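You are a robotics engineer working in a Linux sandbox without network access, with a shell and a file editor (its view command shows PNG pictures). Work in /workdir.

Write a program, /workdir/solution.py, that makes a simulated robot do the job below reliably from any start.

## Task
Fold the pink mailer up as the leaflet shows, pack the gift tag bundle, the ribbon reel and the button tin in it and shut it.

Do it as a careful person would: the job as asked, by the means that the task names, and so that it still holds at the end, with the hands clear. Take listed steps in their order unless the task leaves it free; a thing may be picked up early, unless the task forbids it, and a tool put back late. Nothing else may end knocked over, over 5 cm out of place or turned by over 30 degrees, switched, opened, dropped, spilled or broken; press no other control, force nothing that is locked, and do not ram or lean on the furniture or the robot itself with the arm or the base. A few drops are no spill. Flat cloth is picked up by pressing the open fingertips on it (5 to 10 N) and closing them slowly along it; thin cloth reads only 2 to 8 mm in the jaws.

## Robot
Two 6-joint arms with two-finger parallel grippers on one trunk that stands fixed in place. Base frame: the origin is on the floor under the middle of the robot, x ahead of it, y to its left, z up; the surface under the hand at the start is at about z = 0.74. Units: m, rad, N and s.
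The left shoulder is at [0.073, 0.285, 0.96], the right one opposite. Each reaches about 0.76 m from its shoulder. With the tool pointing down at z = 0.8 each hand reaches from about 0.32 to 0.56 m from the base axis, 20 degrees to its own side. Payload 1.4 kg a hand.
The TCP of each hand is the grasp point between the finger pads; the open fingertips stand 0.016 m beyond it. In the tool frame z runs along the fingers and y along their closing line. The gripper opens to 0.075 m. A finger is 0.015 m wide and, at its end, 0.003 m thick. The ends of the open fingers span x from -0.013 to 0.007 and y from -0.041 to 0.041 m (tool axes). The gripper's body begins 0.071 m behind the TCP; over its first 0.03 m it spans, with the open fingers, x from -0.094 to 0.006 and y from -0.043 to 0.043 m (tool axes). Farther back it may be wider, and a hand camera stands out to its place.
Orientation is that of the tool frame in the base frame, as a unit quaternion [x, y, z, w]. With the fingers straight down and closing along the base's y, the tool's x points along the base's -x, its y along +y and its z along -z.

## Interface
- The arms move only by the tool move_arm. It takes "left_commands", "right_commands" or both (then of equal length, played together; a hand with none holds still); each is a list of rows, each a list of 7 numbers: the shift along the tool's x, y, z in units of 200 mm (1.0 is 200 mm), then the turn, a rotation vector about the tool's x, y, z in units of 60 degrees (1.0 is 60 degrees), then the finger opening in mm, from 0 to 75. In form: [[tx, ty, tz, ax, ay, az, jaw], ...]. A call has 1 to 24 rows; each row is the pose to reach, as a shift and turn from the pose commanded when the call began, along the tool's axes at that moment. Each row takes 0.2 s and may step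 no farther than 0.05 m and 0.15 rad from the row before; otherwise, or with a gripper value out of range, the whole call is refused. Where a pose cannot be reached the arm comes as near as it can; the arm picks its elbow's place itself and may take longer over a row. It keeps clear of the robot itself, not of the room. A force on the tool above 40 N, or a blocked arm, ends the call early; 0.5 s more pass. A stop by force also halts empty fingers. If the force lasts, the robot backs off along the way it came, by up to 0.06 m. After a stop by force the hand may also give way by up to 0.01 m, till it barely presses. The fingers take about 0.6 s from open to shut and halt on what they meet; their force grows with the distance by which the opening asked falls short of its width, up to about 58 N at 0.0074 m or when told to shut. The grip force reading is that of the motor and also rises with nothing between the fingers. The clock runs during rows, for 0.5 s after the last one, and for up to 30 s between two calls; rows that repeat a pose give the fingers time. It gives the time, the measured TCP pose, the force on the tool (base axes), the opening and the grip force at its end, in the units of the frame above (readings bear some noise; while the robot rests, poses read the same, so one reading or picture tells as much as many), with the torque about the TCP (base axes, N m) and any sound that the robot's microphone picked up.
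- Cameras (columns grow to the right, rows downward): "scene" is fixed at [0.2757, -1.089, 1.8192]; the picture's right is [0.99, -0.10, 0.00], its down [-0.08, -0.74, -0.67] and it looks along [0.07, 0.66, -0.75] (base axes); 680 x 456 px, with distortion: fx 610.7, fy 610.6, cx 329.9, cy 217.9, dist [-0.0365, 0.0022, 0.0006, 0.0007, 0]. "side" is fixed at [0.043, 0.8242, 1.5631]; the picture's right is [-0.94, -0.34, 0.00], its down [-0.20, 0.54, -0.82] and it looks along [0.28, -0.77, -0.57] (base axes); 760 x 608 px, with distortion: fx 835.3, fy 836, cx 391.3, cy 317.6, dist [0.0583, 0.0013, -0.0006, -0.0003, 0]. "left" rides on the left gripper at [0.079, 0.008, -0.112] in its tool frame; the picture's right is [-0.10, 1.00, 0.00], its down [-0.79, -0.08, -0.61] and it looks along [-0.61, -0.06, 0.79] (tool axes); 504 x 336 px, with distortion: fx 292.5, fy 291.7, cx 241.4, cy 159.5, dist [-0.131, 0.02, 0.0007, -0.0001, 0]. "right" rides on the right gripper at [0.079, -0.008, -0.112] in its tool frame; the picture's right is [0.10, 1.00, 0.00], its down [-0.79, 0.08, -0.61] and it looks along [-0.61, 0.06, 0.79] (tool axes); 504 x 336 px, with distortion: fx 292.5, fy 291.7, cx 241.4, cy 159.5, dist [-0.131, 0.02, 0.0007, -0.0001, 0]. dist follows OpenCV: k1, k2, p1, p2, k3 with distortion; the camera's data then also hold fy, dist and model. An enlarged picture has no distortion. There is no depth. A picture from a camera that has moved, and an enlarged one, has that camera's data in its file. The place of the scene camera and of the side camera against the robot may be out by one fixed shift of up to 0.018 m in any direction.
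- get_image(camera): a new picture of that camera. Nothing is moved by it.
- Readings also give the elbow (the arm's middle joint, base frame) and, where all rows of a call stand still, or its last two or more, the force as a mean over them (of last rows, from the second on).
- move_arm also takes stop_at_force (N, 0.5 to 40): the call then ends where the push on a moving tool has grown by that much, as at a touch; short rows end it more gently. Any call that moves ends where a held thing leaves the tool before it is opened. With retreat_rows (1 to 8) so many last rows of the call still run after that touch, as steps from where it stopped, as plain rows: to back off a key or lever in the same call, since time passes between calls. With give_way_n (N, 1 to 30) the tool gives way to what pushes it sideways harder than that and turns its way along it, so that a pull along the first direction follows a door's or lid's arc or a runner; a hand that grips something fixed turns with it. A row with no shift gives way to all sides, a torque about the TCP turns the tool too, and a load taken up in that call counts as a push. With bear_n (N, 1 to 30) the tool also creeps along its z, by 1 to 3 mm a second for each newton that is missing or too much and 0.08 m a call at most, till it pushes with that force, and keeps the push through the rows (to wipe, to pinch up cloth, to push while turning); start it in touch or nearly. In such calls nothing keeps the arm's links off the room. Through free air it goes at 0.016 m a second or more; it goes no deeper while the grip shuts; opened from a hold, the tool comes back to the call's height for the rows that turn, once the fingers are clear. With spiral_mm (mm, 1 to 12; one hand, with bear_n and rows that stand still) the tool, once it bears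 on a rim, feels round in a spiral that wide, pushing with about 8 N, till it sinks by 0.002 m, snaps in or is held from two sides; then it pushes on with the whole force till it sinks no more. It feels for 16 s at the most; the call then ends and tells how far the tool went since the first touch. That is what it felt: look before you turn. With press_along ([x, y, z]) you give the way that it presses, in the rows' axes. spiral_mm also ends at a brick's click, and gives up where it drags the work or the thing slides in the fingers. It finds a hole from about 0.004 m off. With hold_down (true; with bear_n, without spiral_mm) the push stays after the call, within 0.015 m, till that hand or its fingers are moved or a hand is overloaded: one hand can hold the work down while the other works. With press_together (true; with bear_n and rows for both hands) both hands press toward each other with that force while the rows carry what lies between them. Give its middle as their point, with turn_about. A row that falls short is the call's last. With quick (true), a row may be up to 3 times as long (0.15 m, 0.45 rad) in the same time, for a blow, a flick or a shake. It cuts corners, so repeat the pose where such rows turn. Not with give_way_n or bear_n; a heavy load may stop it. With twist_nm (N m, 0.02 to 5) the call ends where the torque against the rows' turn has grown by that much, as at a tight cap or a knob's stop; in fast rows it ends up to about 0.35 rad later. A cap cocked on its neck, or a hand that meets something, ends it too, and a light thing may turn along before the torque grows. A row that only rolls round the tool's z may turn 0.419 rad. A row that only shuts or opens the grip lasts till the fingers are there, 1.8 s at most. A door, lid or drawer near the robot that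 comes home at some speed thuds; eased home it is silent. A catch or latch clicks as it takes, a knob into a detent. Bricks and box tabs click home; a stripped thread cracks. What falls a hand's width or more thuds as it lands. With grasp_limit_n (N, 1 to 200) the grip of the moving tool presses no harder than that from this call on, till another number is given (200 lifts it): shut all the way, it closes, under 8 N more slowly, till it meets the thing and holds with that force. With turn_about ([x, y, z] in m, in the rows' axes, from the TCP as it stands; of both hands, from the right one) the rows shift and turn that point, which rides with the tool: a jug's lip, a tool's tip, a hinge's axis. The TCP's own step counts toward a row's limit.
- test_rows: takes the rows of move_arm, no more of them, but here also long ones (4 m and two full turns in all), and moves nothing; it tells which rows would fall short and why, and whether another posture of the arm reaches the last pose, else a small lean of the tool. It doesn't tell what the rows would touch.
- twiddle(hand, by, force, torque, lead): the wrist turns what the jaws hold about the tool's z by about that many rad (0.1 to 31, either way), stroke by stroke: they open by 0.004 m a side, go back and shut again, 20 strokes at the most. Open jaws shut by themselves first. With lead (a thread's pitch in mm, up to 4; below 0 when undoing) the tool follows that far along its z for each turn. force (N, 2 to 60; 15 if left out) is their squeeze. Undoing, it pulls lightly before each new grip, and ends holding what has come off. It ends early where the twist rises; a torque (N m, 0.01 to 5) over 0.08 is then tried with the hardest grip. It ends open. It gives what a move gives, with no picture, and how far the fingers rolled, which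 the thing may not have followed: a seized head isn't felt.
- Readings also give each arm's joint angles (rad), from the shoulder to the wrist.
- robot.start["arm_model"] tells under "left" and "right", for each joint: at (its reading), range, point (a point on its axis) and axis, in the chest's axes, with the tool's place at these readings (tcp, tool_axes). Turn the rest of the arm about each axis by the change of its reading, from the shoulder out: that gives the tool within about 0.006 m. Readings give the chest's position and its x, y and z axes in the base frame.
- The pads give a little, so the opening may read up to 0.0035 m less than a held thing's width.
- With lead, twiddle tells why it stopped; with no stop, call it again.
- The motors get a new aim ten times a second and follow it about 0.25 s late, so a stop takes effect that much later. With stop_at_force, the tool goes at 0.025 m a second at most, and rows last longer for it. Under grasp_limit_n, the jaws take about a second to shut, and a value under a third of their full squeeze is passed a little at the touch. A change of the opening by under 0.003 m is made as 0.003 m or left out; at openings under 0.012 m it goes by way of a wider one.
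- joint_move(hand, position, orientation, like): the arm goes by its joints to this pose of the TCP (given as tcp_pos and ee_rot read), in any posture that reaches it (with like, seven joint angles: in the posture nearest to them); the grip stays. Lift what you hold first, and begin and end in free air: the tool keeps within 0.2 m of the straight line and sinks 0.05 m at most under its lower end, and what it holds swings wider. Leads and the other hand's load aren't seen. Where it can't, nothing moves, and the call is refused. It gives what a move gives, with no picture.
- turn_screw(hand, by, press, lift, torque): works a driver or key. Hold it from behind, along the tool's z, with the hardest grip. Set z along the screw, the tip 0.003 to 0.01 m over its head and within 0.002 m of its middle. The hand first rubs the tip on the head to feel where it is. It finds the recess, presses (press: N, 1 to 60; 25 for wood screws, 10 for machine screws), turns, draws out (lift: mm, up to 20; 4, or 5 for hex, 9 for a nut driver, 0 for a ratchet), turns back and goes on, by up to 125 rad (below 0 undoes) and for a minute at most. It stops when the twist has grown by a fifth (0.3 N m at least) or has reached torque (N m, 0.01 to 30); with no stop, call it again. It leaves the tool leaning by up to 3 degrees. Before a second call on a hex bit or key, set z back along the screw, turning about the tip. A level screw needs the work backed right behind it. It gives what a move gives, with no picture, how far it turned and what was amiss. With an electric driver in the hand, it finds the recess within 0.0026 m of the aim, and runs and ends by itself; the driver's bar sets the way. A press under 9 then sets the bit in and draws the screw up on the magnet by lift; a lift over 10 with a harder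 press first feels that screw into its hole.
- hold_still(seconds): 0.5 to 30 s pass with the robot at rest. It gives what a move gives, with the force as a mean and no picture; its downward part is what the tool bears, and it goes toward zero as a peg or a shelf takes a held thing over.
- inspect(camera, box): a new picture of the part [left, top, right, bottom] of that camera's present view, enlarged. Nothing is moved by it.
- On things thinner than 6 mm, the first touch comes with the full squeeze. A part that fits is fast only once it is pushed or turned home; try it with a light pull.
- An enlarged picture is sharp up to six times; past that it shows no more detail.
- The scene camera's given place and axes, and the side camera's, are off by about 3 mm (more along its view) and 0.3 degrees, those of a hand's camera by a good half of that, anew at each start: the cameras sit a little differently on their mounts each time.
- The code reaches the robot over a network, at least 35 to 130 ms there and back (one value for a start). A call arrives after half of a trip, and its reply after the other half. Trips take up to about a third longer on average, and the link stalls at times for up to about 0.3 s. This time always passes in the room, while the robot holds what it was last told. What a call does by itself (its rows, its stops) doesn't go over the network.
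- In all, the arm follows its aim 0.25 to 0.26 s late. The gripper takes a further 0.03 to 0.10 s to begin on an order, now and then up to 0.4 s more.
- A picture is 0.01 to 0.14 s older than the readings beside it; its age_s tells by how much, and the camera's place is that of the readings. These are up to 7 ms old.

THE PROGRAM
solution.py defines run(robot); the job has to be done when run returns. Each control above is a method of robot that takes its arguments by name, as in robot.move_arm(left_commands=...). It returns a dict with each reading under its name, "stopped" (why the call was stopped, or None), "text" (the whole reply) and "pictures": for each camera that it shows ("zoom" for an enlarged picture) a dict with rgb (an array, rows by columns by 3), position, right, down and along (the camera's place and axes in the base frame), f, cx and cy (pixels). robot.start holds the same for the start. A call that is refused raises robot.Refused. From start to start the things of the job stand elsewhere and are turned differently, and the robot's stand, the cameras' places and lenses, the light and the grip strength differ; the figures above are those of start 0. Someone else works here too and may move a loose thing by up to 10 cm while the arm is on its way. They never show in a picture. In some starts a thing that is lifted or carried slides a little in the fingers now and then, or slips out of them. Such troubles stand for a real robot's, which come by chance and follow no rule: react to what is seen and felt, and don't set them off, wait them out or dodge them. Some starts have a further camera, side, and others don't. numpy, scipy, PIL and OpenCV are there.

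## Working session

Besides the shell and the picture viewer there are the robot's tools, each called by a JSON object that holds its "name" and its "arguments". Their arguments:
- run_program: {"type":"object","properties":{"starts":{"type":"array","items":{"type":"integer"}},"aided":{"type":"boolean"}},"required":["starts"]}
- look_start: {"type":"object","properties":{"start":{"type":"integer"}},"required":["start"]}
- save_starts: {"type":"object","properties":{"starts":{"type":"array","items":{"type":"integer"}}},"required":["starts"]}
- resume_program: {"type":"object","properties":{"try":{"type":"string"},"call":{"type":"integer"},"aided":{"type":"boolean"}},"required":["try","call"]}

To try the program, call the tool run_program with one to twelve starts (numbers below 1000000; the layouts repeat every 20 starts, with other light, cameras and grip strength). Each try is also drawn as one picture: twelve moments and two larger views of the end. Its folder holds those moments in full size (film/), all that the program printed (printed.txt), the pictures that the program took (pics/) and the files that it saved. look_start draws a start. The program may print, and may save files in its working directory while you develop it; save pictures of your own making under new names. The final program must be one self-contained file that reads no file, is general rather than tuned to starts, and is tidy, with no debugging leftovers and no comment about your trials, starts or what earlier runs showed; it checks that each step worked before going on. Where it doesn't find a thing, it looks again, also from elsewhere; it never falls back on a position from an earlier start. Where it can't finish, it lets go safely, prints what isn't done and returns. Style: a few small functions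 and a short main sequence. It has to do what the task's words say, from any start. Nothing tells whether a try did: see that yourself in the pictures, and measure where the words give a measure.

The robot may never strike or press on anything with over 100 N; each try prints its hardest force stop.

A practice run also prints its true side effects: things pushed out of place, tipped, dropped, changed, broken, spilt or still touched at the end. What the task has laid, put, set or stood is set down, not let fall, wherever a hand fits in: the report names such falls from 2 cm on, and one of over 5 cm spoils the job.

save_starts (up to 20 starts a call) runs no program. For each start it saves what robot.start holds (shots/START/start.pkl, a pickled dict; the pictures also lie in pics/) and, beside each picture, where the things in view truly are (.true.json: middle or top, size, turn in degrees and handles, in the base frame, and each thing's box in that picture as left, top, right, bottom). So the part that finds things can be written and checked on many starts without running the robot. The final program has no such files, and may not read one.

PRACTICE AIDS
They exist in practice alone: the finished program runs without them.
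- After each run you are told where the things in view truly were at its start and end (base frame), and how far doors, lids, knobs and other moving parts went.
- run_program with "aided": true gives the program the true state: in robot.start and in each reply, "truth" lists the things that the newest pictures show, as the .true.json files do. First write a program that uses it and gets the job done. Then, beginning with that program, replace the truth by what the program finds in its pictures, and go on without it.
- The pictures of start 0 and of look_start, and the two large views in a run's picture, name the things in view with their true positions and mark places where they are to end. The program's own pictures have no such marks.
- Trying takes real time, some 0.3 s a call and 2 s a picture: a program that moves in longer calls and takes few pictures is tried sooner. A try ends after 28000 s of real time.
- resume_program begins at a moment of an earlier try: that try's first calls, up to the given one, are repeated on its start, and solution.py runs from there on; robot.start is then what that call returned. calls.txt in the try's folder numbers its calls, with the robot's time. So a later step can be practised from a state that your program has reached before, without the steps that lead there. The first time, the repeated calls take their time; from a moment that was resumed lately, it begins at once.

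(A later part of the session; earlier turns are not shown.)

```bash
cd /workdir/dev; sed -n 1,330p job.py
```

```text
TRUNK = 0.169


def turned(arm, yaw=0, ahead=0, inward=0):
    """Fingers down, the wide side turned by yaw from ahead to the other arm, then pointing ahead and to the other arm."""
    return rot(-Y, ahead) @ rot(X, -arm.sign * inward) @ rot(Z, -arm.sign * yaw) @ DOWN


def polar(r, deg):
    return r * np.array([np.cos(np.radians(deg)), np.sin(np.radians(deg))])


def lifted(T, z):
    return pose(z * Z) @ T


class Bench:
    """The mailer's place and folds, and the basic moves on it. Places are in mm in the mailer's frame, v toward the arm's own side."""

    def __init__(self, robot):
        self.rig = Rig(robot)
        self.eyes = Eyes(self.rig)
        self.left, self.right = self.rig.arms
        self.angles, self.seen = dict.fromkeys(PANELS, 0.0), dict.fromkeys(PANELS, 0.0)
        self.free = [name for name in PANELS if not name.startswith(('base', 'top'))]
        self.holder = None

    def at(self, arm, p, yaw=0, ahead=0, inward=0, finger=0):
        """The tool pose that has the fingertips' middle, or a point so many mm along the jaws from it, at p."""
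        mirror = np.array([1, arm.sign, 1]) / 1000
        return self.B @ pose(mirror * p, turned(arm, yaw, ahead, inward)) @ pose(-mirror * Y * finger)

    def spot(self, arm, panel, p, **angles):
        """Where a place on the flat blank comes to lie, and the way its panel faces."""
        mirror = np.array([1, arm.sign, 1]) / 1000
        T = frames({**self.angles, **angles})[panel]
        return app(T, mirror * p) / mirror, self.B[:3, :3] @ T[:3, 2]

    def grip(self, arm, panel, p, way, face, **angles):
        """The tool pose with the fingers along a panel's two faces, their tips at its flat place p and pointing this way."""
        z = np.r_[polar(1, way) * [1, arm.sign], 0]
        y = -face * arm.sign * Z
        return self.B @ frames({**self.angles, **angles})[panel] @ pose(np.array([p[0], p[1] * arm.sign, 1.5]) / 1000, np.c_[np.cross(y, z), y, z])

    def on_front(self, arm, **angles):
        return self.grip(arm, 'front', (-76, 42), -38, -1, **angles)

    def wrench(self, T, force, p):
        """The load at the fingertips of the pose T when the tool pushes with force (mailer's axes) through the point p."""
        F = self.B[:3, :3] @ force
        return np.r_[F, np.cross(app(self.B, np.divide(p, 1000)) - T[:3, 3], F)]

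    def other(self, arm):
        return self.left if arm is self.right else self.right

    def stand_by(self, *arms, off=205):
        """Takes free hands beside the mailer, where their cameras see it."""
        poses = {a: self.at(a, (-20, off, 125), 65, 5, 28) for a in arms}
        self.rig.move({a: pose(X * (np.clip(T[0, 3], 0.3, 0.47) - T[0, 3])) @ T for a, T in poses.items()}, jaw={a: 60 for a in arms}, free=True)

    def step_aside(self, *arms, jaw=70):
        self.rig.move({a: pose([0.29, 0.3 * a.sign, 0.95], DOWN) for a in arms}, jaw={a: jaw for a in arms}, free=True, wait=1)

    def look(self, **loose):
        """Measures the mailer's place and folds; loose tells by how many degrees a hinge may have moved."""
        self.follow()
        self.B, self.angles = self.eyes.measure(self.B, self.angles, self.seen, {**dict.fromkeys(self.free, 2), **loose})
        self.seen = dict(self.angles)
        if self.holder:
            self.held = inv(self.B) @ self.holder.tip()

    def back_off(self, arm):
        """Takes all load off a hand, opens it a little and lifts it, away from the trunk."""
        with suppress(Halted):
            self.rig.move({arm: arm.tip()})
        with suppress(Halted):
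            self.rig.jaws(arm, max(arm.width + 8, 20), grasp_limit_n=200)
        for z in (0.02, 0.06):
            with suppress(Halted):
                self.rig.move({arm: pose([0.03 * (arm.goal[0, 3] < 0.26), 0, z * (arm.goal[2, 3] + z < 0.97)]) @ arm.goal}, step=0.04)

    def recover(self):
        """After a move that was cut short, both hands back off and stand by."""
        self.holder = None
        for arm in self.rig.arms:
            self.back_off(arm)
        self.stand_by(*self.rig.arms)
        for arm in self.rig.arms:
            self.rig.anchor(arm)

    def until(self, done, act, trouble, aim={}, tries=3):
        """Acts until the result is there. After a move that was cut short, it looks how far the folds got toward their aim."""
        for _ in range(tries):
            if done():
                return
            try:
                act()
            except Halted:
                self.recover()
                self.angles.update(aim)
                self.look(**dict.fromkeys(aim, 20))
        if not done():
            raise Failed(trouble)

    def follow(self):
        """Notes how the mailer has moved with the hand that holds it."""
        if self.holder:
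            T = self.holder.tip()
            R = rot(Z, heading(T @ inv(self.held)))
            self.B = pose(np.r_[(T[:3, 3] - R @ self.held[:3, 3])[:2], TABLE], R)

    def pinch(self, arm, grip, hinges):
        """Takes a panel by its faces. grip gives the pose that holds it, the pose to shut from, the way out and the opening."""
        for _ in range(3):
            T, around, out, width = grip()
            self.rig.move({arm: [pose(out * d) @ around for d in (0.085, 0.045)]}, jaw={arm: width}, free=True)
            self.rig.move({arm: around}, step=0.012)
            self.rig.move({arm: T}, jaw={arm: 0}, step=0.003, wait=3, grasp_limit_n=200)
            if 1 < arm.width < 5:
                return
            self.release(arm, out)
            self.stand_by(arm)
            self.look(**hinges)
        raise Failed('the fingers do not get hold of the card')

    def release(self, arm, out):
        self.rig.move({arm: arm.goal}, jaw={arm: 22}, wait=1)
        self.rig.move({arm: [pose(out * d) @ arm.goal for d in (0.04, 0.08)]}, step=0.02)

    def slide(self, arm, B):
        """Slides the mailer over the table by a pinched wall."""
        self.rig.move({arm: [T @ inv(self.B) @ arm.goal for T in divide(self.B, [B], 0.02, 0.1)]})
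        self.B = B

    def hold(self, arm, forward=0, turn=0):
        """Has this hand hold the mailer by its front wall, turned so before the robot, and the other stand by."""
        if self.holder is not arm:
            if heading(self.B) * arm.sign < -25:
                self.hold(self.other(arm))
            self.let_go()
            self.look(front=8, back=8)
            self.pinch(arm, lambda: (self.on_front(arm), self.on_front(arm), Z, 26), {'front': 15})
            self.angles['front'] = 90
            self.rig.move({arm: self.on_front(arm)})
        elif abs(heading(self.B) - turn) < 8:
            return
        self.slide(arm, pose([self.station + forward, 0, TABLE], rot(Z, turn)))
        self.rig.move({arm: arm.goal}, push={arm: -3 * Z})
        self.holder, self.held = arm, inv(self.B) @ arm.goal
        self.stand_by(self.other(arm))
        self.look(back=8)

    def let_go(self):
        if self.holder:
            self.follow()
            arm, self.holder = self.holder, None
            self.release(arm, unit(Z - arm.goal[:3, 2]))
            self.stand_by(arm)

    def stroke(self, arm, path, forces=None, **options):
        """Pushes along a path with these forces while the hand that holds the mailer bears the opposite load."""
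        paths, pushes = {arm: list(path)}, {arm: [np.zeros(3)] * len(path) if forces is None else list(forces)}
        if self.holder:
            T = self.holder.goal
            paths[self.holder] = [T] * len(path)
            pushes[self.holder] = [np.r_[-F - 3 * Z, -np.cross(P[:3, 3] - T[:3, 3], F) * Z] for P, F in zip(path, pushes[arm])]
        self.rig.move(paths, push=pushes, **options)


class Walls(Bench):
    """From the flat blank to upright front and back walls."""

    def drag(self, target):
        """Slides the flat blank over the table under two fingertips."""
        def spots(T, z):
            return {a: easy(a, app(T, [0.03, 0.125 * a.sign, z]), -65 * a.sign, 4) for a in rig.arms}

        def under_tips():
            left, right = (a.tip()[:3, 3] for a in rig.arms)
            v = unit((left - right) * [1, 1, 0])
            return pose(np.r_[(left + right)[:2] / 2, TABLE], np.c_[np.cross(v, Z), v, Z])
        rig = self.rig
        press = {a: -4 * Z for a in rig.arms}
        rig.move(spots(self.B, 0.05), jaw={a: 0 for a in rig.arms}, free=True)
        self.look()
        rig.move(spots(self.B, 0.03))
        rig.move(spots(self.B, 0.003), step=0.01)
        rig.move(spots(self.B, 0.003), push=press)
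        aim, held = self.B, inv(under_tips()) @ self.B
        for _ in range(3):
            if max(np.divide(gap(self.B, target), (0.005, 0.04))) > 1:
                steps = divide(aim, [target @ inv(self.B) @ aim], 0.015, 0.1)
                paths = {a: [spots(T, 0.003)[a] for T in steps] for a in rig.arms}
                rig.move(paths, push={a: press[a] + 1.5 * unit((paths[a][-1] - a.goal)[:3, 3] + 1e-6) for a in rig.arms})
                aim, self.B = steps[-1], under_tips() @ held
        rig.move({a: [lifted(a.tip(), z) for z in (0.005, 0.07)] for a in rig.arms}, jaw={a: 40 for a in rig.arms})
        self.stand_by(*rig.arms)
        self.look()

    def lay(self, turn, trunk=0):
        """Has the flat blank lie before the robot, turned so, short of the leaflet, and so that its side walls would rise clear of the trunk."""
        def leeway(turn):
            ahead = rot(Z, turn)[0, :2] / 1000
            return trunk - min(ahead @ (-31, v) for v in (-205, 205)), self.foot - max((panel[3] @ ahead).max() for panel in PANELS.values())

        def placed():
            (x, y), (near, far) = self.B[:2, 3], leeway(heading(self.B))
            return max(near, aim - 0.016) < x < min(far + 0.002, aim + 0.012) and abs(y) < 0.025 and abs(heading(self.B) - turn) < 5.5

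        def drag():
            # The fingertips creep on the card, so they aim past the place.
            self.drag(pose([aim + 0.008, -0.12 * self.B[1, 3], TABLE], rot(Z, turn + 0.15 * (turn - heading(self.B)))))
        near, far = leeway(turn)
        aim = min(max(far - np.interp(self.foot, (0.56, 0.6), (0.008, 0.016)), (near + far) / 2), self.station + 0.005)
        try:
            self.until(placed, drag, 'the blank does not slide into place', tries=4)
        except Failed:
            if np.hypot(self.B[0, 3] - aim, self.B[1, 3]) > 0.04:
                raise

    def flip_front(self):
        """Starts the first fold: one fingertip presses on the base, the other takes the front wall's edge and swings it up."""
        def place(z, tilt, width=72):
            return self.at(arm, (-39, v, z), 90, -tilt, 0, width / 2)

        def press(T):
            return self.wrench(T, -17 * Z, (-39, v * arm.sign, 0))
        rig, (arm, v) = self.rig, (self.left, -27) if self.askew else (self.right, 45)
        self.lay(self.askew - 3)
        if self.askew:
            self.step_aside(self.right)
        rig.move({arm: [place(80, -4), place(30, -4)]}, jaw={arm: 72}, free=True)
        self.look()
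        rig.move({arm: [place(30, -4), place(16, -4)]})
        rig.settle([arm])
        rig.move({arm: place(2, -4)}, step=0.006)
        rig.move({arm: arm.goal}, push={arm: press(arm.goal)})
        rig.jaws(arm, 0, grasp_limit_n=9)
        path = [place(2, tilt, 62) for tilt in (-2, *range(0, 31, 3))]
        rig.move({arm: path}, push={arm: [press(T) for T in path]}, wait=2, grasp_limit_n=13)
        rig.jaws(arm, arm.width + 8, 1)
        rig.move({arm: [arm.goal, arm.goal @ pose([0, 0, -0.03]), place(80, 15, 66)]}, step=0.02, grasp_limit_n=200)
        self.stand_by(arm)
        self.angles['front'] = max(self.angles['front'], 10)
        self.look(front=10)

    def raise_base(self, top=75):
        """Starts the back crease: with the back wall pinned, the base is swung up by the front wall's raised edge."""
        def place(u, z):
            v = 25 + 55 * cramped
            return self.at(arm, (u, v, z), 90, np.interp(app(self.B, [u / 1000, -v / 1000, 0])[0], (0.21, 0.23, 0.255), (-13, -5, 10)), 30 + 16 * cramped)

        def pin(z):
            return self.at(other, (90, 40 - self.askew / 5 - 35 * cramped, z), 90, np.interp(self.B[0, 3] + z / 2000, (0.42, 0.52), (0, 20)), 30)

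        def behind(back, front=27):
            edge = np.array([51.3, 1.5]) + polar(102.6, 180 - back) + polar(53.4, 180 - back - front) + polar(4.5, 270 - back - front)
            return place(*(edge - polar(12, 180 - max(back + front, 73))))
        rig, (other, arm), cramped = self.rig, self.rig.arms, self.foot < 0.575
        self.lay(self.askew - 3 - 20 * cramped, TRUNK)
        rig.move({other: [pin(100), pin(35)]}, jaw={other: 0}, free=True)
        rig.move({other: pin(5)}, step=0.006)
        rig.move({other: pin(5)}, push={other: -15 * Z})
        rig.move({arm: [place(-122, 80), place(-120, 25)]}, jaw={arm: 0}, free=True)
        rig.move({arm: place(-117, 7)}, step=0.008)
        rig.settle([arm])
        rig.move({arm: place(-100, 6)}, push={arm: (2.5 + cramped) * self.B[:3, 0]}, step=0.004)
        arc = [behind(a) for a in np.linspace(0, top, 11)]
        rig.move({arm: arc}, push={arm: [f * self.B[:3, 0] for f in np.linspace(2.5 + cramped, 3, 11)]}, step=0.01, wait=8)
        rig.move({arm: [pose(self.B[:3, 0] * -0.012) @ T for T in arc[:3:-1]] + [self.at(arm, (-75, 70, 150), 90, 5, 35)]}, step=0.02)
        rig.move({other: [pin(z) for z in (5, 20, 120)]}, step=0.02)
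        self.angles.update(back=38, base=38)
        self.stand_by(other, arm)
        self.look(base=20, back=20, front=8)

    def bend(self, arm, pose_at, start, top, brace):
        """Turns a pinched wall from start to top and back to its new rest; the base bears on the table at brace."""
        def load(a, rest):
            moment = 0.0075 * max(0, min(a - rest, 0.32 * a + 10))
            return self.wrench(pose_at(a), -moment / 0.103 * Z, brace) + self.wrench(pose_at(a), -1.5 * Z, np.multiply(brace, [-1, 1, 1]))
        up, down = np.linspace(start, top, 12)[1:], np.linspace(top, 90, 6)[1:]
        loads = [load(a, 20) for a in up]
        self.rig.move({arm: [pose_at(a) for a in up]}, push={arm: loads}, wait=10)
        with suppress(Halted):
            self.rig.move({arm: arm.goal}, push={arm: loads[-1] - np.r_[3 * Z, 0, 0, 0]})
        self.rig.robot.hold_still(seconds=15)
        self.rig.move({arm: [pose_at(a) for a in down]}, push={arm: [load(a, 90) for a in down]})

    def fold_front(self):
        """Takes the front wall while the base stands up, lays the base down and folds the wall well past upright."""
        def grip():
            rest = self.angles['front']
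            front = max(rest, 78 - self.angles['base'])
            T, mid = self.on_front(arm, front=front), self.on_front(arm, front=(front + 3 * rest) / 4)
            return T, pose(mid[:3, 3], T[:3, :3]), unit(Z - 0.45 * self.B[:3, 0]), 26 + (front - rest) / 2
        arm = self.right
        self.pinch(arm, grip, {'base': 15, 'back': 15, 'front': 15})
        base, start = self.angles['base'], self.B
        front, path = max(self.angles['front'], 78 - base), []
        for s in np.linspace(0, 1, 8)[1:]:
            self.B = blend(start, pose([min(self.station - 0.03, self.foot - 0.22), 0.01, TABLE], rot(Z, -22)), s ** 2)
            path.append(self.on_front(arm, front=front + s * (90 - front), base=(1 - s) * base))
        self.rig.move({arm: path}, step=0.02)
        self.angles.update({'base': 0, 'front': 90, 'back': 32, 'front earL': -26, 'front earR': -26})
        self.bend(arm, lambda a: self.on_front(arm, front=a), 90, 156, (51, -40, 0))
        self.slide(arm, pose([min(self.station - 0.015, self.foot - 0.18), -0.02, TABLE], rot(Z, 17)))
        self.holder, self.held = arm, inv(self.B) @ arm.goal
        self.stand_by(self.left)
        self.look(back=10, front=4, **{'front earL': 5, 'front earR': 5})

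    def fold_back(self):
        """Folds the back wall well past upright by its left ear."""
        def pose_at(back, ear=None):
            ear = np.interp(back, (35, 90, 130, 158), (22, 3, -12, -36)) if ear is None else ear
            return self.grip(arm, 'back earL', (80, 112), -126, 1, **{'back': back, 'back earL': ear})

        def grip():
            T, mid = pose_at(self.angles['back']), pose_at(self.angles['back'], 5)
            return T, pose(mid[:3, 3], T[:3, :3]), unit(-mid[:3, 2] + 0.15 * Z), 28
        arm = self.left
        self.pinch(arm, grip, {'back': 15, 'back earL': 15})
        self.let_go()
        self.bend(arm, pose_at, self.angles['back'], 158, (-51, 90, 0))
        self.release(arm, -arm.goal[:3, 2])
        self.angles.update({'front': 90, 'back': 87, 'back earL': -10, 'back earR': -20})
        self.stand_by(arm)
        self.look(back=10, front=8, **{'back earL': 10, 'back earR': 10})
```

```bash
cd /workdir/dev; sed -n 330,630p job.py
```

```text
    def fold_walls(self):
        def past(hinge, angle):
            return lambda: self.angles[hinge] > angle
        self.until(past('front', 9), self.flip_front, 'the front wall does not come off the table', {'front': 20}, 6)
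        self.until(past('back', 15), self.raise_base, 'the back crease does not give', {'back': 38, 'base': 38})
        self.until(past('front', 65), self.fold_front, 'the front wall does not stay up', {'front': 88, 'back': 30, 'base': 0})
        self.until(past('back', 65), self.fold_back, 'the back wall does not stay up', {'back': 87, 'back earL': -10})


class Tray(Walls):
    """The ears and the double side walls."""

    # The inner fingertip's v and z, the tool's lean inward and ahead, the opening, and the push inward and down.
    LIFT = np.array([(186, 30, 45, 14, 0, 0.5, -1), (170, 56, 43, 16, 10, 0.8, -0.8)])
    OVER = np.array([(140, 72, 40, 20, 35, 1.2, -0.4), (116, 76, 38, 22, 44, 1.6, -0.2), (98, 77, 36, 25, 50, 2.2, 0), (86, 77, 35, 28, 55, 3.5, 0.8),
                     (76, 72, 34, 30, 55, 3.2, 2.8), (68, 62, 33, 30, 55, 1.5, 3.5), (58, 47, 28, 30, 52, 0, 2.8), (55, 30, 12, 30, 46, 0, 2.5)])
    AGAIN = np.array([(150, 62, 40, 20, 35, 0, 0), (115, 74, 37, 24, 42, 0, 0), (85, 74, 35, 28, 44, 1, 0), (61, 72, 33, 30, 42, 2, 0.5),
                      (58, 49, 28, 30, 44, 1.5, 2.5), (55, 30, 12, 30, 43, 1, 2.5)])
    TUCK = np.array([(55, 13, -3, 30, 41, 0, 2), (64, 10, -3, 30, 32, 0, 0), (75, 10, 1, 30, 20, 0, -0.5), (84.7, 11, 4, 30, 10, 0, -0.5)])

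    def fold_ear(self, arm, wall, top=162):
        def behind(angle, out=0, up=0):
            p, way = self.spot(arm, ear, (62 if wall == 'back' else -62, 123 + out, -4), **{ear: angle})
            return self.at(arm, p + up * Z, -62, np.interp(angle, (0, 90, 155), (np.interp(self.foot, (0.56, 0.62), (-2, -14)), 18, 35) if wall == 'back' else (30, 12, -10)), 31), way
        rig, ear = self.rig, wall + ' ear' + arm.tag
        rest = self.angles[ear]
        self.follow()
        rig.move({arm: self.at(arm, (-25, 190, 95), -62, 12, 31)}, jaw={arm: 0}, free=True)
        rig.move({arm: [behind(rest - 18, *more)[0] for more in ((45, 45), (20, 15), (0, 0))]}, step=0.02)
        angles = (*np.arange(rest, top, 9), top)
        path, ways = zip(*[behind(a) for a in angles])
        self.stroke(arm, path, [w * np.interp(a - rest, (0, 20, 150), (0, 0.3, 0.7)) for a, w in zip(angles, ways)], step=0.006)
        self.follow()
        arm.goal = behind(top)[0]
        rig.settle([arm], 0.002)
        rig.robot.hold_still(seconds=3)
        self.stroke(arm, [behind(a)[0] for a in (135, 115, 95, 78)] + [behind(60, 25, 25)[0]], step=0.012)
        self.angles[ear] = 88

    def fold_ears(self):
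        def fold():
            self.hold(other)
            for wall in ('front', 'back'):
                if self.angles[wall + ' ear' + arm.tag] < 65:
                    self.fold_ear(arm, wall)
            self.rig.move({arm: self.at(arm, (-20, 195, 110), -40, 10, 31)}, free=True)
            self.stand_by(arm)
            self.look(back=12, **dict.fromkeys(ears, 25))
        for arm, other in (self.rig.arms, self.rig.arms[::-1]):
            ears = ['front ear' + arm.tag, 'back ear' + arm.tag]
            self.until(lambda: min(self.angles[e] for e in ears) >= 65, fold, 'an ear does not stay in', dict.fromkeys(ears, 88))

    def right_back(self, arm):
        """Pushes the back wall upright by the lid's wing."""
        def behind(back, out=0):
            return self.at(arm, self.spot(arm, 'lid', (135, 100 + out, -5), back=back)[0], 0, np.interp(back, (50, 100), (0, 8)), 58)
        rest = self.angles['back']
        self.rig.move({arm: [behind(95, 85), behind(rest - 10, 55), behind(rest - 10)]}, jaw={arm: 0}, step=0.02)
        self.rig.move({arm: [behind(a) for a in np.linspace(rest, 97, 4)]}, step=0.01, wait=5)
        self.rig.move({arm: [behind(72), behind(72, 60), behind(100, 85)]}, step=0.02)
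        self.angles['back'] = 86
        self.stand_by(arm)
        self.look(back=10)

    def roll(self, arm, keys):
        path = [self.at(arm, (np.interp(z, (13, 40), (-7, -14)), v, z), 0, ahead, inward, -width / 2) for v, z, inward, ahead, width, _, _ in keys]
        self.stroke(arm, path, [self.B[:3, :3] @ [0, -arm.sign * k[5], -k[6]] for k in keys], step=0.007, jaw={arm: [k[4] for k in keys]})

    def lock_tab(self, arm):
        """Squeezes a rolled wall's two halves together and rubs the inner one down into its slot."""
        rig = self.rig
        self.roll(arm, self.TUCK)
        rig.move({arm: arm.goal}, jaw={arm: 0}, wait=2)
        if arm.width < 12:
            rig.move({arm: self.at(arm, (-7, 89.7, 9), 0, 30)}, wait=4, grasp_limit_n=6)
            rig.move({arm: arm.goal}, push={arm: -11 * Z}, wait=5)
            rig.move({arm: arm.goal})
        rig.move({arm: arm.goal}, jaw={arm: 24}, wait=1, grasp_limit_n=200)

    def get_under(self, arm):
        """Slips a fingertip under a flat side wall while the other hand tips the mailer up."""
        def tip(v, z, u=-28):
            return self.at(arm, (u, v, z), 0, 12, 45)
        rig, other, level = self.rig, self.holder, self.holder.goal
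        tipped = [self.B @ about(0.2 * other.sign * Y, rot(X, -a * other.sign)) @ inv(self.B) @ level for a in (1.7, 3.4, 5)]
        rig.move({other: tipped, arm: [tip(240, 70), tip(232, 25)]}, jaw={arm: 0}, step=0.02)
        rig.move({arm: [tip(222, 8), tip(190, 8)]}, step=0.008)
        rig.move({other: tipped[1::-1] + [level], arm: tip(187, 14, -15)}, push={other: -3 * Z}, step=0.008)

    def fold_side(self, arm):
        """Rolls a side wall up and over the ears and presses its tab home."""
        rig, clicks, hinges = self.rig, self.rig.clicks, [name + arm.tag for name in ('outer', 'top', 'inner')]
        if self.angles['back'] < 87 and 'outerR' in self.free:
            self.right_back(arm)
        if self.angles[hinges[0]] < 25:
            self.get_under(arm)
            self.roll(arm, [*self.LIFT, *self.OVER])
        else:
            rig.move({arm: self.at(arm, (-14, 185, 105), 0, 20, 40)}, jaw={arm: 35}, free=True)
            self.roll(arm, self.AGAIN)
        for _ in range(3):
            if rig.clicks == clicks:
                self.lock_tab(arm)
        rig.move({arm: [lifted(arm.goal, z) for z in (0.05, 0.085)]}, step=0.02)
        self.angles.update(dict.fromkeys(hinges, 90 if rig.clicks > clicks else 55), back=90)
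        self.angles.update({name + arm.tag: 90 for name in ('front ear', 'back ear')})
        if rig.clicks > clicks:
            self.seat_tab(arm)
        self.stand_by(arm)
        self.look(back=4, **dict(zip(hinges, (15, 10, 10))))

    def seat_tab(self, arm):
        def over(z):
            return self.at(arm, (0, 85.5, z), 80, 14, 22)
        rig = self.rig
        self.follow()
        rig.move({arm: [over(95), over(72)]}, jaw={arm: 0}, free=True)
        rig.settle([arm])
        rig.move({arm: over(59)}, step=0.005)
        rig.move({arm: over(57)}, push={arm: -12 * Z}, wait=3)
        rig.move({arm: [over(z) for z in (57, 70, 110)]}, step=0.02)

    def fold_sides(self):
        def fold():
            self.hold(other)
            self.fold_side(arm)
        for arm, other in (self.rig.arms[::-1], self.rig.arms):
            clicks, parts = self.rig.clicks, [name + arm.tag for name in ('outer', 'top', 'inner', 'front ear', 'back ear')]
            self.until(lambda: self.rig.clicks > clicks and self.angles[parts[0]] > 75, fold,
                       'the %s side wall does not lock' % arm.side, dict.fromkeys(parts[:3], 75))
            self.angles.update(dict.fromkeys(parts, 90))
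            self.free = [name for name in self.free if name not in parts]


class Lid(Tray):
    """The wings, the tuck flap and the lid."""

    def start_wing(self, arm, top=104):
        def pose_at(angle):
            return self.grip(arm, wing, (160, 106), -130, 1, **{wing: angle})

        def grip():
            T = pose_at(self.angles[wing])
            return T, T, -T[:3, 2], 26
        wing = 'wing' + arm.tag
        self.pinch(arm, grip, {wing: 20, 'lid': 6})
        self.rig.move({arm: [pose_at(a) for a in np.linspace(self.angles[wing], top, 9)[1:]]}, wait=4)
        self.rig.move({arm: [pose_at(a) for a in (80, 0.55 * top)]})
        self.release(arm, -arm.goal[:3, 2])
        self.angles[wing] = 0.55 * top

    def fold_wing(self, arm, top=170):
        def behind(angle, out=0):
            p, way = self.spot(arm, wing, (153, 114 + out, -3.5), **{wing: angle, 'lid': self.angles['lid'] + np.interp(angle, (100, 150), (0, -5))})
            return self.at(arm, p, 70, np.interp(angle, (0, 90, 160), (-6, 20, 35)), 50), way
        rig, wing = self.rig, 'wing' + arm.tag
        if self.angles[wing] < 40:
            self.start_wing(arm)
        rest = self.angles[wing]
        self.follow()
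        rig.move({arm: [behind(a, out)[0] for a, out in ((rest - 15, 55), (rest - 25, 25), (rest - 22, 0))]}, jaw={arm: 0}, step=0.02)
        angles = (*np.arange(rest, top, 9), top)
        path, ways = zip(*[behind(a) for a in angles])
        self.stroke(arm, path, [w * np.interp(a, (rest, 110, top), (0.5, 3, 4.5)) for a, w in zip(angles, ways)], step=0.006)
        rig.robot.hold_still(seconds=2)
        self.stroke(arm, [behind(a)[0] for a in (135, 115, 95, 78)] + [behind(50, 35)[0]], step=0.012)
        self.angles[wing] = 96
        self.stand_by(arm)
        self.look(lid=4, **{wing: 10})

    def fold_wings(self):
        def fold():
            self.hold(other, 0.02)
            self.fold_wing(arm)
        for arm, other in (self.rig.arms, self.rig.arms[::-1]):
            wing = 'wing' + arm.tag
            self.until(lambda: self.angles[wing] > 87, fold, 'a wing does not stay in', {wing: 96})

    def start_flap(self, arm):
        def pose_at(lid, flap):
            return self.grip(arm, 'flap', (226, 40), -142, 1, lid=lid, flap=flap)

        def grip():
            T = pose_at(self.angles['lid'], self.angles['flap'])
            return T, T, unit(Z - T[:3, 2]), 26
        self.hold(self.other(arm), 0.02)
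        self.rig.move({arm: self.at(arm, (10, 160, 200), 70, 10, 45)}, free=True)
        self.pinch(arm, grip, {'lid': 8, 'flap': 20})
        self.stroke(arm, [pose_at(-18 * s, 96 * s) for s in np.linspace(0, 1, 9)[1:]], [self.B[:3, 0] * f for f in np.linspace(1, 3, 8)], wait=10)
        self.stroke(arm, [pose_at(-9, 75), pose_at(0, 55)])
        self.release(arm, -arm.goal[:3, 2])
        self.angles.update(lid=0, flap=50)

    def astride(self, arm, lid, flap, lean=0, r=36, lift=1, behind=0):
        """The pose and opening with one finger behind the lid and the other's tip on the flap's outside."""
        F = frames({**self.angles, 'lid': lid, 'flap': flap})
        R = F['lid'][:3, :3] @ rot(Y, lean)
        tip = app(F['flap'], np.array([204 + r, 25 * arm.sign, -lift]) / 1000)
        width = (app(inv(F['lid']), tip)[2] + behind / 1000) / R[:, 2].dot(F['lid'][:3, 2])
        return self.B @ pose(tip - R[:, 2] * width / 2, R @ rot(Y, 90) @ turned(arm, 90, 0, 30)), 1000 * width

    def fold_flap(self, arm):
        """Rolls the tuck flap in and keeps it so between the fingers."""
        self.follow()
        rest, lid = self.angles['flap'] + 4, self.angles['lid'] - 2
        T, width = self.astride(arm, lid, rest, 0, 39, 12, 6)
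        self.rig.move({arm: [T @ pose([0, 0, -0.045]), T]}, jaw={arm: width + 4}, step=0.02)
        angles = np.linspace(rest, 132, 9)
        path, widths = zip(*[self.astride(arm, lid + np.interp(a, (rest, rest + 10, 90), (0, 5, 6)), a, 0, np.interp(a, (90, 120), (39, 36)),
                                          np.interp(a, (60, 110), (4, 1)), np.interp(a, (90, 120), (6, 1))) for a in angles])
        self.stroke(arm, path, [-Z * np.interp(a, (rest, 95, 132), (1, 4, 3)) for a in angles], step=0.006, jaw={arm: widths})
        self.stroke(arm, [self.round_lid(arm, lid + 6)], [-2 * Z], step=0.005, jaw={arm: 31})
        self.stroke(arm, [arm.goal])
        self.angles.update(lid=lid + 6, flap=143)

    def round_lid(self, arm, lid, off=0):
        """The pose that has the lid and its rolled flap deep between the fingers."""
        place = np.array([161, 25 * arm.sign, 15.5 + off]) / 1000
        return self.B @ frames({**self.angles, 'lid': lid})['lid'] @ pose(place, rot(Y, 90) @ turned(arm, 90, 0, 30))

    def start_lid(self, arm):
        """Swings the lid well down between the fingers, so that its crease gives, and lets it come back."""
        rig = self.rig
        self.hold(self.other(arm), 0.02)
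        self.fold_flap(arm)
        self.let_go()
        path = [self.round_lid(arm, a) for a in np.linspace(self.angles['lid'], 64, 8)[1:]]
        rig.move({arm: path}, push={arm: [self.wrench(T, -Z, (-51, 25 * arm.sign, 0)) for T in path]}, step=0.01, wait=12)
        rig.move({arm: [self.round_lid(arm, a) for a in (54, 44, 34)]}, step=0.01)
        rig.move({arm: self.round_lid(arm, 34, 13)}, jaw={arm: [66]}, step=0.003, wait=1)
        rig.move({arm: arm.goal @ pose([0, 0, -0.065])}, step=0.015)
        self.stand_by(arm)
        self.angles.update(lid=30, flap=82)
        self.look(lid=12, flap=12)

    def lower_lid(self, arm):
        """Takes the corner of lid and flap between the fingertips, squeezes the flap in on the way down, lets it go behind the front wall and presses the lid home."""
        def descend(*keys):
            path, widths = zip(*[self.astride(arm, lid, flap, lid - ahead, 35, 0) for lid, flap, ahead, _ in keys])
            rig.move({arm: [T @ pose([0, 0, -0.003]) for T in path]}, jaw={arm: widths}, push={arm: [-k[3] * Z for k in keys]}, step=0.004)

        def on_lid(lid, ahead, width):
            tip = self.spot(arm, 'lid', (174, 25, -1), lid=lid)[0]
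            return self.at(arm, tip - rot(-Y, ahead) @ X * width / 2, 90, ahead, 30)
        rig, lid, flap = self.rig, self.angles['lid'], self.angles['flap']
        T, width = self.astride(arm, lid, flap, lid + 3, 35, 0, 3)
        rig.move({arm: [lifted(T, 0.045), lifted(T, 0.018)]}, jaw={arm: width}, free=True)
        rig.settle([arm], 0.002, 2)
        descend((lid, flap, -3, 0), (lid + 3, 92, -3, 1.8))
        descend((lid + 5, 105, -1, 2.8), (lid + 6, 118, 4, 2.8), (lid + 7, 130, 10, 2))
        descend((max(lid + 8, 50), 130, 22, 1.8), (max(lid + 9, 56), 130, 27, 2))
        descend((max(lid + 10, 62), 130, 31, 2.2), (max(lid + 11, 68), 130, 35, 2.5))
        keys = np.array([(70, 22, 31, 2.8), (72, 10, 32, 3), (76, -2, 36, 3.5)])
        rig.move({arm: [on_lid(*k[:3]) for k in keys]}, jaw={arm: keys[:, 2]}, push={arm: [-k[3] * Z for k in keys]}, step=0.004)
        keys = np.array([(84, -2, 42, 4.5), (92, -2, 42, 5)])
        rig.move({arm: [on_lid(*k[:3]) for k in keys]}, jaw={arm: keys[:, 2]}, push={arm: [-k[3] * Z for k in keys]}, step=0.004)
        rig.move({arm: arm.goal}, push={arm: -14 * Z}, wait=4)
        rig.move({arm: [lifted(arm.goal, z) for z in (0, 0.015, 0.1)]}, step=0.015)

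    def press_lid(self, arm):
        def over(z):
            return self.at(arm, (-32, 0, z), 90, 8, 20)
        self.rig.move({arm: [over(150), over(110)]}, jaw={arm: 0}, free=True)
        self.rig.move({arm: over(56)}, push={arm: -4 * Z}, step=0.008)
        self.rig.move({arm: over(56)}, push={arm: -16 * Z}, wait=5)
        self.rig.move({arm: [over(z) for z in (56, 70, 130)]}, step=0.02)

    def see_lid(self):
        """Measures the lid's angle by its outline, from low on both sides."""
        arms = self.rig.arms
        self.stand_by(*arms)
        self.angles.update(lid=75, flap=84)
        self.seen.update(lid=10, flap=84)
        self.look(lid=25, flap=10)
        self.rig.move({a: self.at(a, (-5, 190, 70), 90, 0, 45) for a in arms}, jaw={a: 75 for a in arms}, free=True)
        self.angles['lid'] = self.seen['lid'] = lid_angle([self.eyes.hand(a) for a in arms], self.B, self.angles)
        self.stand_by(*arms)
        if self.angles['lid'] < 62:
            self.look(lid=4, flap=10)

    def shut(self):
        def close():
            try:
                if self.angles['lid'] < 18:
                    self.start_lid(arm)
                elif self.angles['lid'] < 62:
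                    self.lower_lid(arm)
                else:
                    self.press_lid(arm)
            except Halted:
                self.recover()
            self.see_lid()
        arm = self.right
        self.until(lambda: self.angles['flap'] > 40, lambda: self.start_flap(arm), 'the tuck flap does not bend', {'flap': 50})
        self.until(lambda: self.angles['lid'] > 18, lambda: self.start_lid(arm), 'the lid does not bend', {'lid': 30, 'flap': 82})
        self.until(lambda: self.angles['lid'] > 85, close, 'the lid does not stay shut', tries=5)
```

```bash
cd /workdir/dev; cat items.py dbg.py x1.py x2.py x5.py mk.sh off.py
```

```text
def disc(r):
    return [r * np.array([np.cos(a), np.sin(a)]) for a in np.arange(32) * np.pi / 16]


# Per thing: its width in the jaws, and its parts from the foot up: outline (mm), colour, and from which depth to which (0 is the top, 8 the foot).
TALL = 0.016
GREY = (140, 142, 145)
TAGS = 'gift tag bundle'
LABEL, BAND = mirrored([(-33, 11), (-24, 18.5), (33, 18.5)]), mirrored([(-8, 18.5), (21, 18.5)])
THINGS = {
    TAGS: (37, [(LABEL, (65, 85, 60), 8, 1), (BAND, (100, 72, 40), 8, 1), (LABEL, (135, 172, 135), 0, 0), (BAND, (210, 168, 105), 0, 0)]),
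    'ribbon reel': (50, [(disc(25), (130, 125, 115), 8, 8), (disc(22.5), (100, 35, 40), 7, 1), (disc(25), (215, 212, 200), 1, 0), (disc(21), (228, 198, 198), 0, 0)]),
    'button tin': (48, [(disc(24), (40, 70, 110), 8, 1), (disc(24), (70, 118, 178), 0, 0), (disc(17), (205, 200, 185), 0, 0)])}


def contrasts(rgb):
    r, g, b = np.moveaxis(np.log(rgb.astype(np.float32) + 25), -1, 0)
    return np.dstack([(r + g + b) / 3, 2 * (r - g), r + g - 2 * b])


def likeness(name, turn, ray, cell):
    """How a thing looks, laid out on the plane of its top, from a camera that sees its foot at the end of this ray; and where to compare."""
    n = int(0.055 / cell)
    image, mask = np.full((6 * n + 3, 6 * n + 3, 3), GREY, np.uint8), np.zeros((6 * n + 3, 6 * n + 3), np.float32)
    for outline, colour, depth in [(o, c, d) for d in range(8, -1, -1) for o, c, low, high in THINGS[name][1] if low >= d >= high]:
        p = np.array(outline) / 1000 @ rot(Z, turn)[:2, :2].T
        p = p + (p + ray[:2]) * depth / 8 * TALL / ray[2]
        p = np.int32((p * 3 / cell + 3 * n + 1)[:, ::-1] * 16)
        cv2.fillPoly(image, [p], colour, shift=4)
        cv2.fillPoly(mask, [p], 1, shift=4)
        cv2.polylines(mask, [p], True, 1, int(0.05 / cell), shift=4)
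    image, mask = (cv2.resize(i, None, fx=1 / 3, fy=1 / 3, interpolation=cv2.INTER_AREA) for i in (image, mask))
    return contrasts(cv2.GaussianBlur(image, (0, 0), 0.6)), mask / mask.sum()


def agreement(view, look, weight):
    """The weighted correlation of a look with each part of a view."""
    def sums(image, kernel):
        return cv2.matchTemplate(np.ascontiguousarray(image), kernel, cv2.TM_CCORR)
    look = look - np.tensordot(weight, look, 2)
    spread = sums((view ** 2).sum(2), weight) - sum(sums(view[..., k], weight) ** 2 for k in range(3))
    return sums(view, look * weight[..., None]) / np.sqrt((spread + 0.002) * ((look ** 2).sum(2) * weight).sum())


def match_thing(cam, name, centre, span, cell, turns, count=1):
    """The spots round centre that look most like a thing: agreement, x, y and turn."""
    xs, ys = (c + np.arange(-s - 0.055, s + 0.055, cell) for c, s in zip(centre, span))
    view = table_map(cam, cam['rgb'], xs, ys, TABLE + TALL)
    view = np.where(np.isnan(view[..., :1]), np.array(GREY) * 0.7, view)
    view = contrasts(cv2.morphologyEx(view, cv2.MORPH_CLOSE, np.ones((3, 3))) if cell < 0.002 else view)
    turns, n = turns if name == TAGS else [0], int(0.055 / cell)
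    scores = np.array([agreement(view, *likeness(name, turn, centre - cam['position'], cell)) for turn in turns])
    spots = []
    for _ in range(count):
        k, i, j = np.unravel_index(scores.argmax(), scores.shape)
        spots.append((scores[k, i, j], xs[i + n], ys[j + n], turns[k]))
        scores[:, max(0, i - n // 2):i + n // 2, max(0, j - n // 2):j + n // 2] = -1
    return spots


def find_thing(cams, name, centre, span, least=0.56):
    """A thing's place as the best of the pictures shows it, or None."""
    found = []
    for cam in cams:
        for _, x, y, turn in match_thing(cam, name, np.array(centre), span, 0.003, range(0, 360, 15), 1 + 4 * (span[1] > 0.1)):
            found += match_thing(cam, name, np.array([x, y, TABLE]), (0.01, 0.01), 0.001, range(turn - 12, turn + 13, 3))
    value, x, y, turn = max(found)
    return pose([x, y, TABLE], rot(Z, turn)) if value > least else None


def covered(cam, B):
    """How many square mm of the tray's floor are covered by things, which are all less red than the card."""
    P = np.stack(np.meshgrid(np.arange(-44, 47, 2), np.arange(-78, 79, 2), 18), -1)[:, :, 0] / 1000
    r, g, _ = sample(cam['rgb'].astype(np.float32), project(cam, app(B, P))).T
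    tint = 1 - g / (r + 1)
    return 4 * (tint < 0.65 * np.nanpercentile(tint, 75)).sum()


def lid_angle(cams, B, angles):
    """The widest opening at which all pictures show card where the lid would be."""
    P = np.array([(u, v, 0) for u in (170, 180, 190, 200) for v in range(-78, 79, 6)]) / 1000
    card = []
    for lid in range(91):
        Q = app(B @ frames({**angles, 'lid': lid})['lid'], P)
        card.append(np.all([sample(cam['hint'], project(cam, Q)[None]) > 0.5 for cam in cams], 0).mean())
    return np.argmax(np.array(card) > 0.85 * max(card))


def find_leaflet(cams):
    """The x of the leaflet's foot: the nearest long, straight rise from the table's grey to white."""
    xs, ys = np.arange(0.45, 0.95, 0.002), np.arange(-0.45, 0.35, 0.005)
    found = []
    for cam in cams:
        white = table_map(cam, cam['rgb'].min(2), xs, ys, TABLE)
        rise = white[8:] / (white[:-8] + 1)
        long = np.flatnonzero(((rise > 1.15) & (white[:-8] > 70)).mean(1) > 0.25)
        found += [xs[long[0] + 7]] if len(long) else []
    if not found:
        raise Failed('the leaflet is not in sight')
    return np.median([x for x in found if x < min(found) + 0.02])


# ---------------- dev harness ----------------
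import pickle, os, sys, glob, json, time, traceback
np.set_printoptions(suppress=True, linewidth=170, precision=2)
TRUTH={};CLOCK=[0,0]
def log(*a):
    with open('log.txt','a') as f: print('%4d'%CLOCK[1],*a,file=f)
def bp(B): return '(%.1f %.1f %.1f)'%(B[0,3]*1e3,B[1,3]*1e3,heading(B))
def truth_box():
    m=TRUTH.get('pink mailer')
    return pose([*m['centre'][:2],0.74],rot(Z,m['yaw']+90))@pose([-.0513*(1-np.cos(np.radians(m['tilt']))),0,0]) if m else None
def short(n): return ''.join(w[0].upper() if w in('left','right') else w[:2] for w in n.split()[2:] if w not in('wall',))
KEY={'fr':'front','ba':'back','li':'lid','tufl':'flap'}
for t in'LR': KEY.update({t+'frea':'front ear'+t,t+'baea':'back ear'+t,t+'ou':'outer'+t,t+'to':'top'+t,t+'in':'inner'+t,t+'liwi':'wing'+t})
def true_angles():
    o={KEY.get(short(n),n):t['now'] for n,t in TRUTH.items() if 'now' in t and 'mailer' in n}
    if 'pink mailer' in TRUTH: o['base']=TRUTH['pink mailer']['tilt']
    return o
def abbr(h): return h.replace('front ear','fe').replace('back ear','be').replace('outer','o').replace('inner','i').replace('wing','w').replace('top','t')
def caller(n=2):
    names=[f.name for f in traceback.extract_stack()[:-n] if f.name not in('<lambda>','until','g','w','move','play','_traced','run','<module>','stroke','<listcomp>','<dictcomp>')]
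    return '/'.join(names[-2:])
class Count:
    def __init__(s,robot): s.r=robot;s.start=robot.start;s.Refused=robot.Refused
    def __getattr__(s,k):
        f=getattr(s.r,k)
        def g(**kw):
            try: r=f(**kw)
            except s.Refused as e: log('REFUSED',k,e);raise
            CLOCK[1]+=1;CLOCK[0]=r.get('clock',CLOCK[0])
            if k in('get_image','inspect'): TRUTH.update({t['name']:t for t in r.get('truth',[])})
            else:
                s.last=r
                if r.get('stopped'): log('STOP',caller(),r['stopped'][:200 if 'limit' in r['stopped'] else 60])
                for key,v in r.items():
                    if not re.match('stops so|left_|right_|clock|chest|text|truth|stopped|pictures|(left|right) joints',key): log('HEARD',caller(),key,str(v)[:80])
            return r
        return g
OWN=('Arm','Rig','Eyes','Job')
class _P(pickle.Pickler):
    def persistent_id(s,o):
        if isinstance(o,Count): return 'robot'
        if isinstance(o,type) and o.__name__ in OWN: return o.__name__
    def reducer_override(s,o):
        if type(o).__name__ in OWN: return object.__new__,(type(o),),o.__dict__
        return NotImplemented
def state(r): return [r.get('clock',0)/1000]+[x for s in SIDES for x in (*r[s+'_joint angles'],*r[s+'_tcp_pos'])]
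STEP=[0]
def keep(job,label=''):
    c=job.rig.robot
    if not hasattr(c.__dict__.get('last'),'get'): return
    name='ck%d_%d'%(STEP[0],CLOCK[1])
    with open(name+'.pkl','wb') as f: _P(f).dump((job,STEP[0],CLOCK[1]))
    json.dump(state({**c.last,'clock':CLOCK[0]}),open(name+'.json','w'));log('CK',name,label,'t=%.0f'%CLOCK[0])
def take(c):
    me=np.array(state(c.start))
    d,f=min((np.abs(np.array(json.load(open(f)))-me).sum(),f) for f in sorted(glob.glob('/workdir/runs/*/ck*.json'))[::-1])
    class U(pickle.Unpickler):
        def persistent_load(s,k): return c if k=='robot' else globals()[k]
    job,STEP[0],CLOCK[1]=U(open(f[:-4]+'pkl','rb')).load();log('RESUMED',f,'%.4f'%d);job.rig.clicks=0
    return job
def hook(cls,name,after):
    f=getattr(cls,name)
    def w(*a,**k):
        r=f(*a,**k);after(r,*a,**k);return r
    setattr(cls,name,w)
def slim(c): return {**{k:v for k,v in c.items() if k not in('red','hint','rgb')},'jpg':cv2.imencode('.jpg',c['rgb'],[cv2.IMWRITE_JPEG_QUALITY,97,cv2.IMWRITE_JPEG_SAMPLING_FACTOR,0x111111])[1]}
CAMS=[]
def _close(f):
    def w(self,*a):
        TRUTH.clear();CAMS[:]=f(self,*a);return list(CAMS)
    return w
Eyes.close=_close(Eyes.close)
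def measured(r,self,B0,angles,before,loose):
    B,ang=r;Bt,at=truth_box(),true_angles();s='look %s %s'%(caller(),bp(B))
    d=inv(B0)@B
    if gap(B0,B)[0]>.004 or abs(heading(d))>1.5: s+=' moved'+bp(d)
    if Bt is not None:
        if not hasattr(self,'gauge'): self.gauge=B@inv(Bt)
        s+=' err'+bp(inv(self.gauge@Bt)@B)
    for h in ang:
        if loose.get(h,0)>2.5 or abs(ang[h]-at.get(h,ang[h]))>6: s+=' %s=%.0f/%s'%(abbr(h),ang[h],'%.0f'%at[h] if h in at else '?')
    log(s)
    with open('look%04d.pkl'%CLOCK[1],'wb') as f: pickle.dump(dict(cams=[slim(c) for c in CAMS],prior=(B0,dict(angles),dict(before),loose),fit=r,Bt=Bt,at=at,gauge=getattr(self,'gauge',None),who=caller(),things={n:TRUTH.get(n) for n in THINGS}),f)
hook(Eyes,'measure',measured)
def aligned(r,self,B):
    Bt=truth_box()
    if Bt is not None: self.gauge=B@inv(Bt)
    log('align',bp(B),'true',Bt is not None and bp(Bt),{k:(app(T,self.fixed[k]['position'])-self.fixed[k]['position']).__mul__(1000).round().tolist() for k,T in self.shift.items()})
hook(Eyes,'align',aligned)
MIS=[]
hook(Eyes,'calibrate',lambda r,self:MIS.__setitem__(slice(None),r))
hook(Eyes,'survey',lambda r,self,*a:log('survey',len(self.places),np.round(MIS,1),[(np.degrees(a.offset).round(1).tolist(),(a.seat*1000).round().tolist()) for a in self.rig.arms]))
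_find=find_thing
SCORE=[];_match=match_thing
def match_thing(*a):
    r=_match(*a);SCORE.extend([r[0][0]]*(a[4]<.002));return r
def find_thing(cams,name,*a,**k):
    SCORE.clear()
    T=_find(cams,name,*a,**k);t=TRUTH.get(name)
    if len(cams)==1: pickle.dump(dict(cams=[slim(c) for c in cams],name=name,a=a,k=k,t=t),open('thing%04d.pkl'%CLOCK[1],'wb'))
    log('thing',caller(1).split('/')[0],name.split()[1],'%.2f'%max(SCORE),T is not None and bp(T),t and '(%.1f %.1f %.0f) z%.0f'%(t['centre'][0]*1e3,t['centre'][1]*1e3,t.get('yaw',0),t['centre'][2]*1e3-740))
    return T
def where(job,a,label=''):
    B=job.B;f=lambda v:'(%.0f %.0f %.0f)'%tuple(v);log(label,a.tag,f(app(inv(B),a.tip()[:3,3])*1000),'e'+f(B[:3,:3].T@(a.tip()-a.goal)[:3,3]*1000),'F'+f(B[:3,:3].T@a.force),'w%.1f'%a.width)
hook(Bench,'pinch',lambda r,self,arm,*a:where(self,arm,'pinched '+caller()))
def _pre(cls,name):
    f=getattr(cls,name)
    def w(self,*a,**k):
        keep(self,name);return f(self,*a,**k)
    setattr(cls,name,w)
for cls,name in((Walls,'fold_back'),(Tray,'fold_side'),(Lid,'fold_wing'),(Lid,'lower_lid')): _pre(cls,name)
UNTIL=[99];TRACE=set();JOB=[]
def _traced(r,self,commands,*a,**k):
    names={f.name:f.lineno for f in traceback.extract_stack()}
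    for n in TRACE&set(names):
        for arm in commands:
            if arm is not JOB[0].holder and not {'stand_by','step_aside','lay'}&set(names): where(JOB[0],arm,'~%s:%d'%(n,names[n]))
    for n in set(SNAP)&set(names) if not {'stand_by','settle'}&set(names) else []: snap(JOB[0],n,[h+a.tag*(h in('wing','outer','top','inner')) for a in list(commands)[:1] for h in SNAP[n]])
SNAP={}
hook(Rig,'play',_traced)
def run(robot):
    c=Count(robot);t0=time.time()
    job=take(c) if robot.start.get('clock',0)>1 else Job(c)
    steps=job.steps();end='done';JOB.append(job)
    try:
        while STEP[0]<min(len(steps),UNTIL[0]):
            keep(job,steps[STEP[0]][0]);steps[STEP[0]][1]();STEP[0]+=1
        keep(job,'end')
    except (Failed,robot.Refused) as e:
        end='FAILED %s @ %s'%(e,'/'.join(f.name for f in traceback.extract_tb(e.__traceback__)[1:] if f.name not in('<lambda>','until','w')))
    except Exception: end='CRASH '+traceback.format_exc()[-500:]
    TRUTH.clear()
    for k in job.eyes.fixed: c.get_image(camera=k)
    log(end,'t=%.0f real=%.0f'%(CLOCK[0],time.time()-t0),' '.join('%s=%.0f'%(abbr(h),v) for h,v in true_angles().items()))
    print(end[:200])
def snap(job,label,hinges=(),cam=None):
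    TRUTH.clear()
    if isinstance(cam,Arm): job.eyes.hand(cam)
    else: job.eyes.zooms(job.B,job.angles)
    at,Bt=true_angles(),truth_box()
    log('snap',label,' '.join('%s=%.0f'%(abbr(h),at.get(h,np.nan)) for h in hinges),Bt is not None and bp(inv(job.B)@job.eyes.gauge@Bt))
_cov=covered
def covered(cam,B):
    r=_cov(cam,B);log('covered',r,*['%s(%.0f %.0f %.0f)'%(n.split()[1],*app(inv(truth_box()),TRUTH[n]['centre'])*1000) for n in THINGS if n in TRUTH and truth_box() is not None]);pickle.dump(dict(cam=slim(cam),B=B),open('cover%04d.pkl'%CLOCK[1],'wb'));return r
TRACE|={'put_in','fold_side','lower_lid','press_lid','raise_base','fetch','start_lid'}
_pre(Walls,'raise_base');_pre(Walls,'fold_front');_pre(Lid,'start_lid');_pre(Job,'stow')
hook(Lid,'see_lid',lambda r,self:snap(self,'see_lid %d'%self.angles['lid'],('lid','flap','wingL','wingR')))
_shut=Lid.shut
def shut(self):
    try: _shut(self)
    finally:
        self.rig.robot.hold_still(seconds=5);snap(self,'end',('lid','flap','wingL','wingR','base'))
Lid.shut=shut
UNTIL[0]=2
_ei=Eyes.__init__
def ei(self,rig):
    _ei(self,rig)
    if int(1e4*abs(rig.robot.start['right_tcp_pos'][0]))%2: del self.fixed['side'],self.shift['side'];log('NO SIDE')
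Eyes.__init__=ei
#!/bin/bash
# dev build: mk.sh [extra.py ...]; final build: mk.sh final
cd /workdir/dev
if [ "$1" = final ]; then cat core.py box.py vis.py items.py cal.py job.py main.py > /workdir/solution.py
else cat core.py box.py vis.py items.py cal.py job.py main.py dbg.py "$@" > /workdir/solution.py; fi
import pickle,sys,glob,time
for f in('core','box','vis','items','cal','job','main','geo'): exec(compile(open('/workdir/dev/%s.py'%f).read(),f+'.py','exec'))
np.set_printoptions(suppress=True, linewidth=170, precision=2)
def bp(B): return '(%.1f %.1f %.1f)'%(B[0,3]*1e3,B[1,3]*1e3,heading(B))
class FakeRobot:
    start=pickle.load(open('/workdir/shots/1/start.pkl','rb'));Refused=KeyError
    def hold_still(seconds): pass
rig=Rig(FakeRobot);L,R=rig.arms
def load(f):
    class U(pickle.Unpickler):
        def persistent_load(s,k): return FakeRobot if k=='robot' else globals()[k]
    return U(open(glob.glob('/workdir/runs/'+f+'*.pkl')[0],'rb')).load()[0]
def slab(a,q,jaw):
    S,lab=spheres(a,q,jaw);h=(np.hypot(np.maximum(S[:,0]-.15,0),np.maximum(np.abs(S[:,2]-.895)-.025,0))-S[:,3])*1000
    return round(h.min()),lab[h.argmin()],(S[h.argmin()]*1000).round()
```

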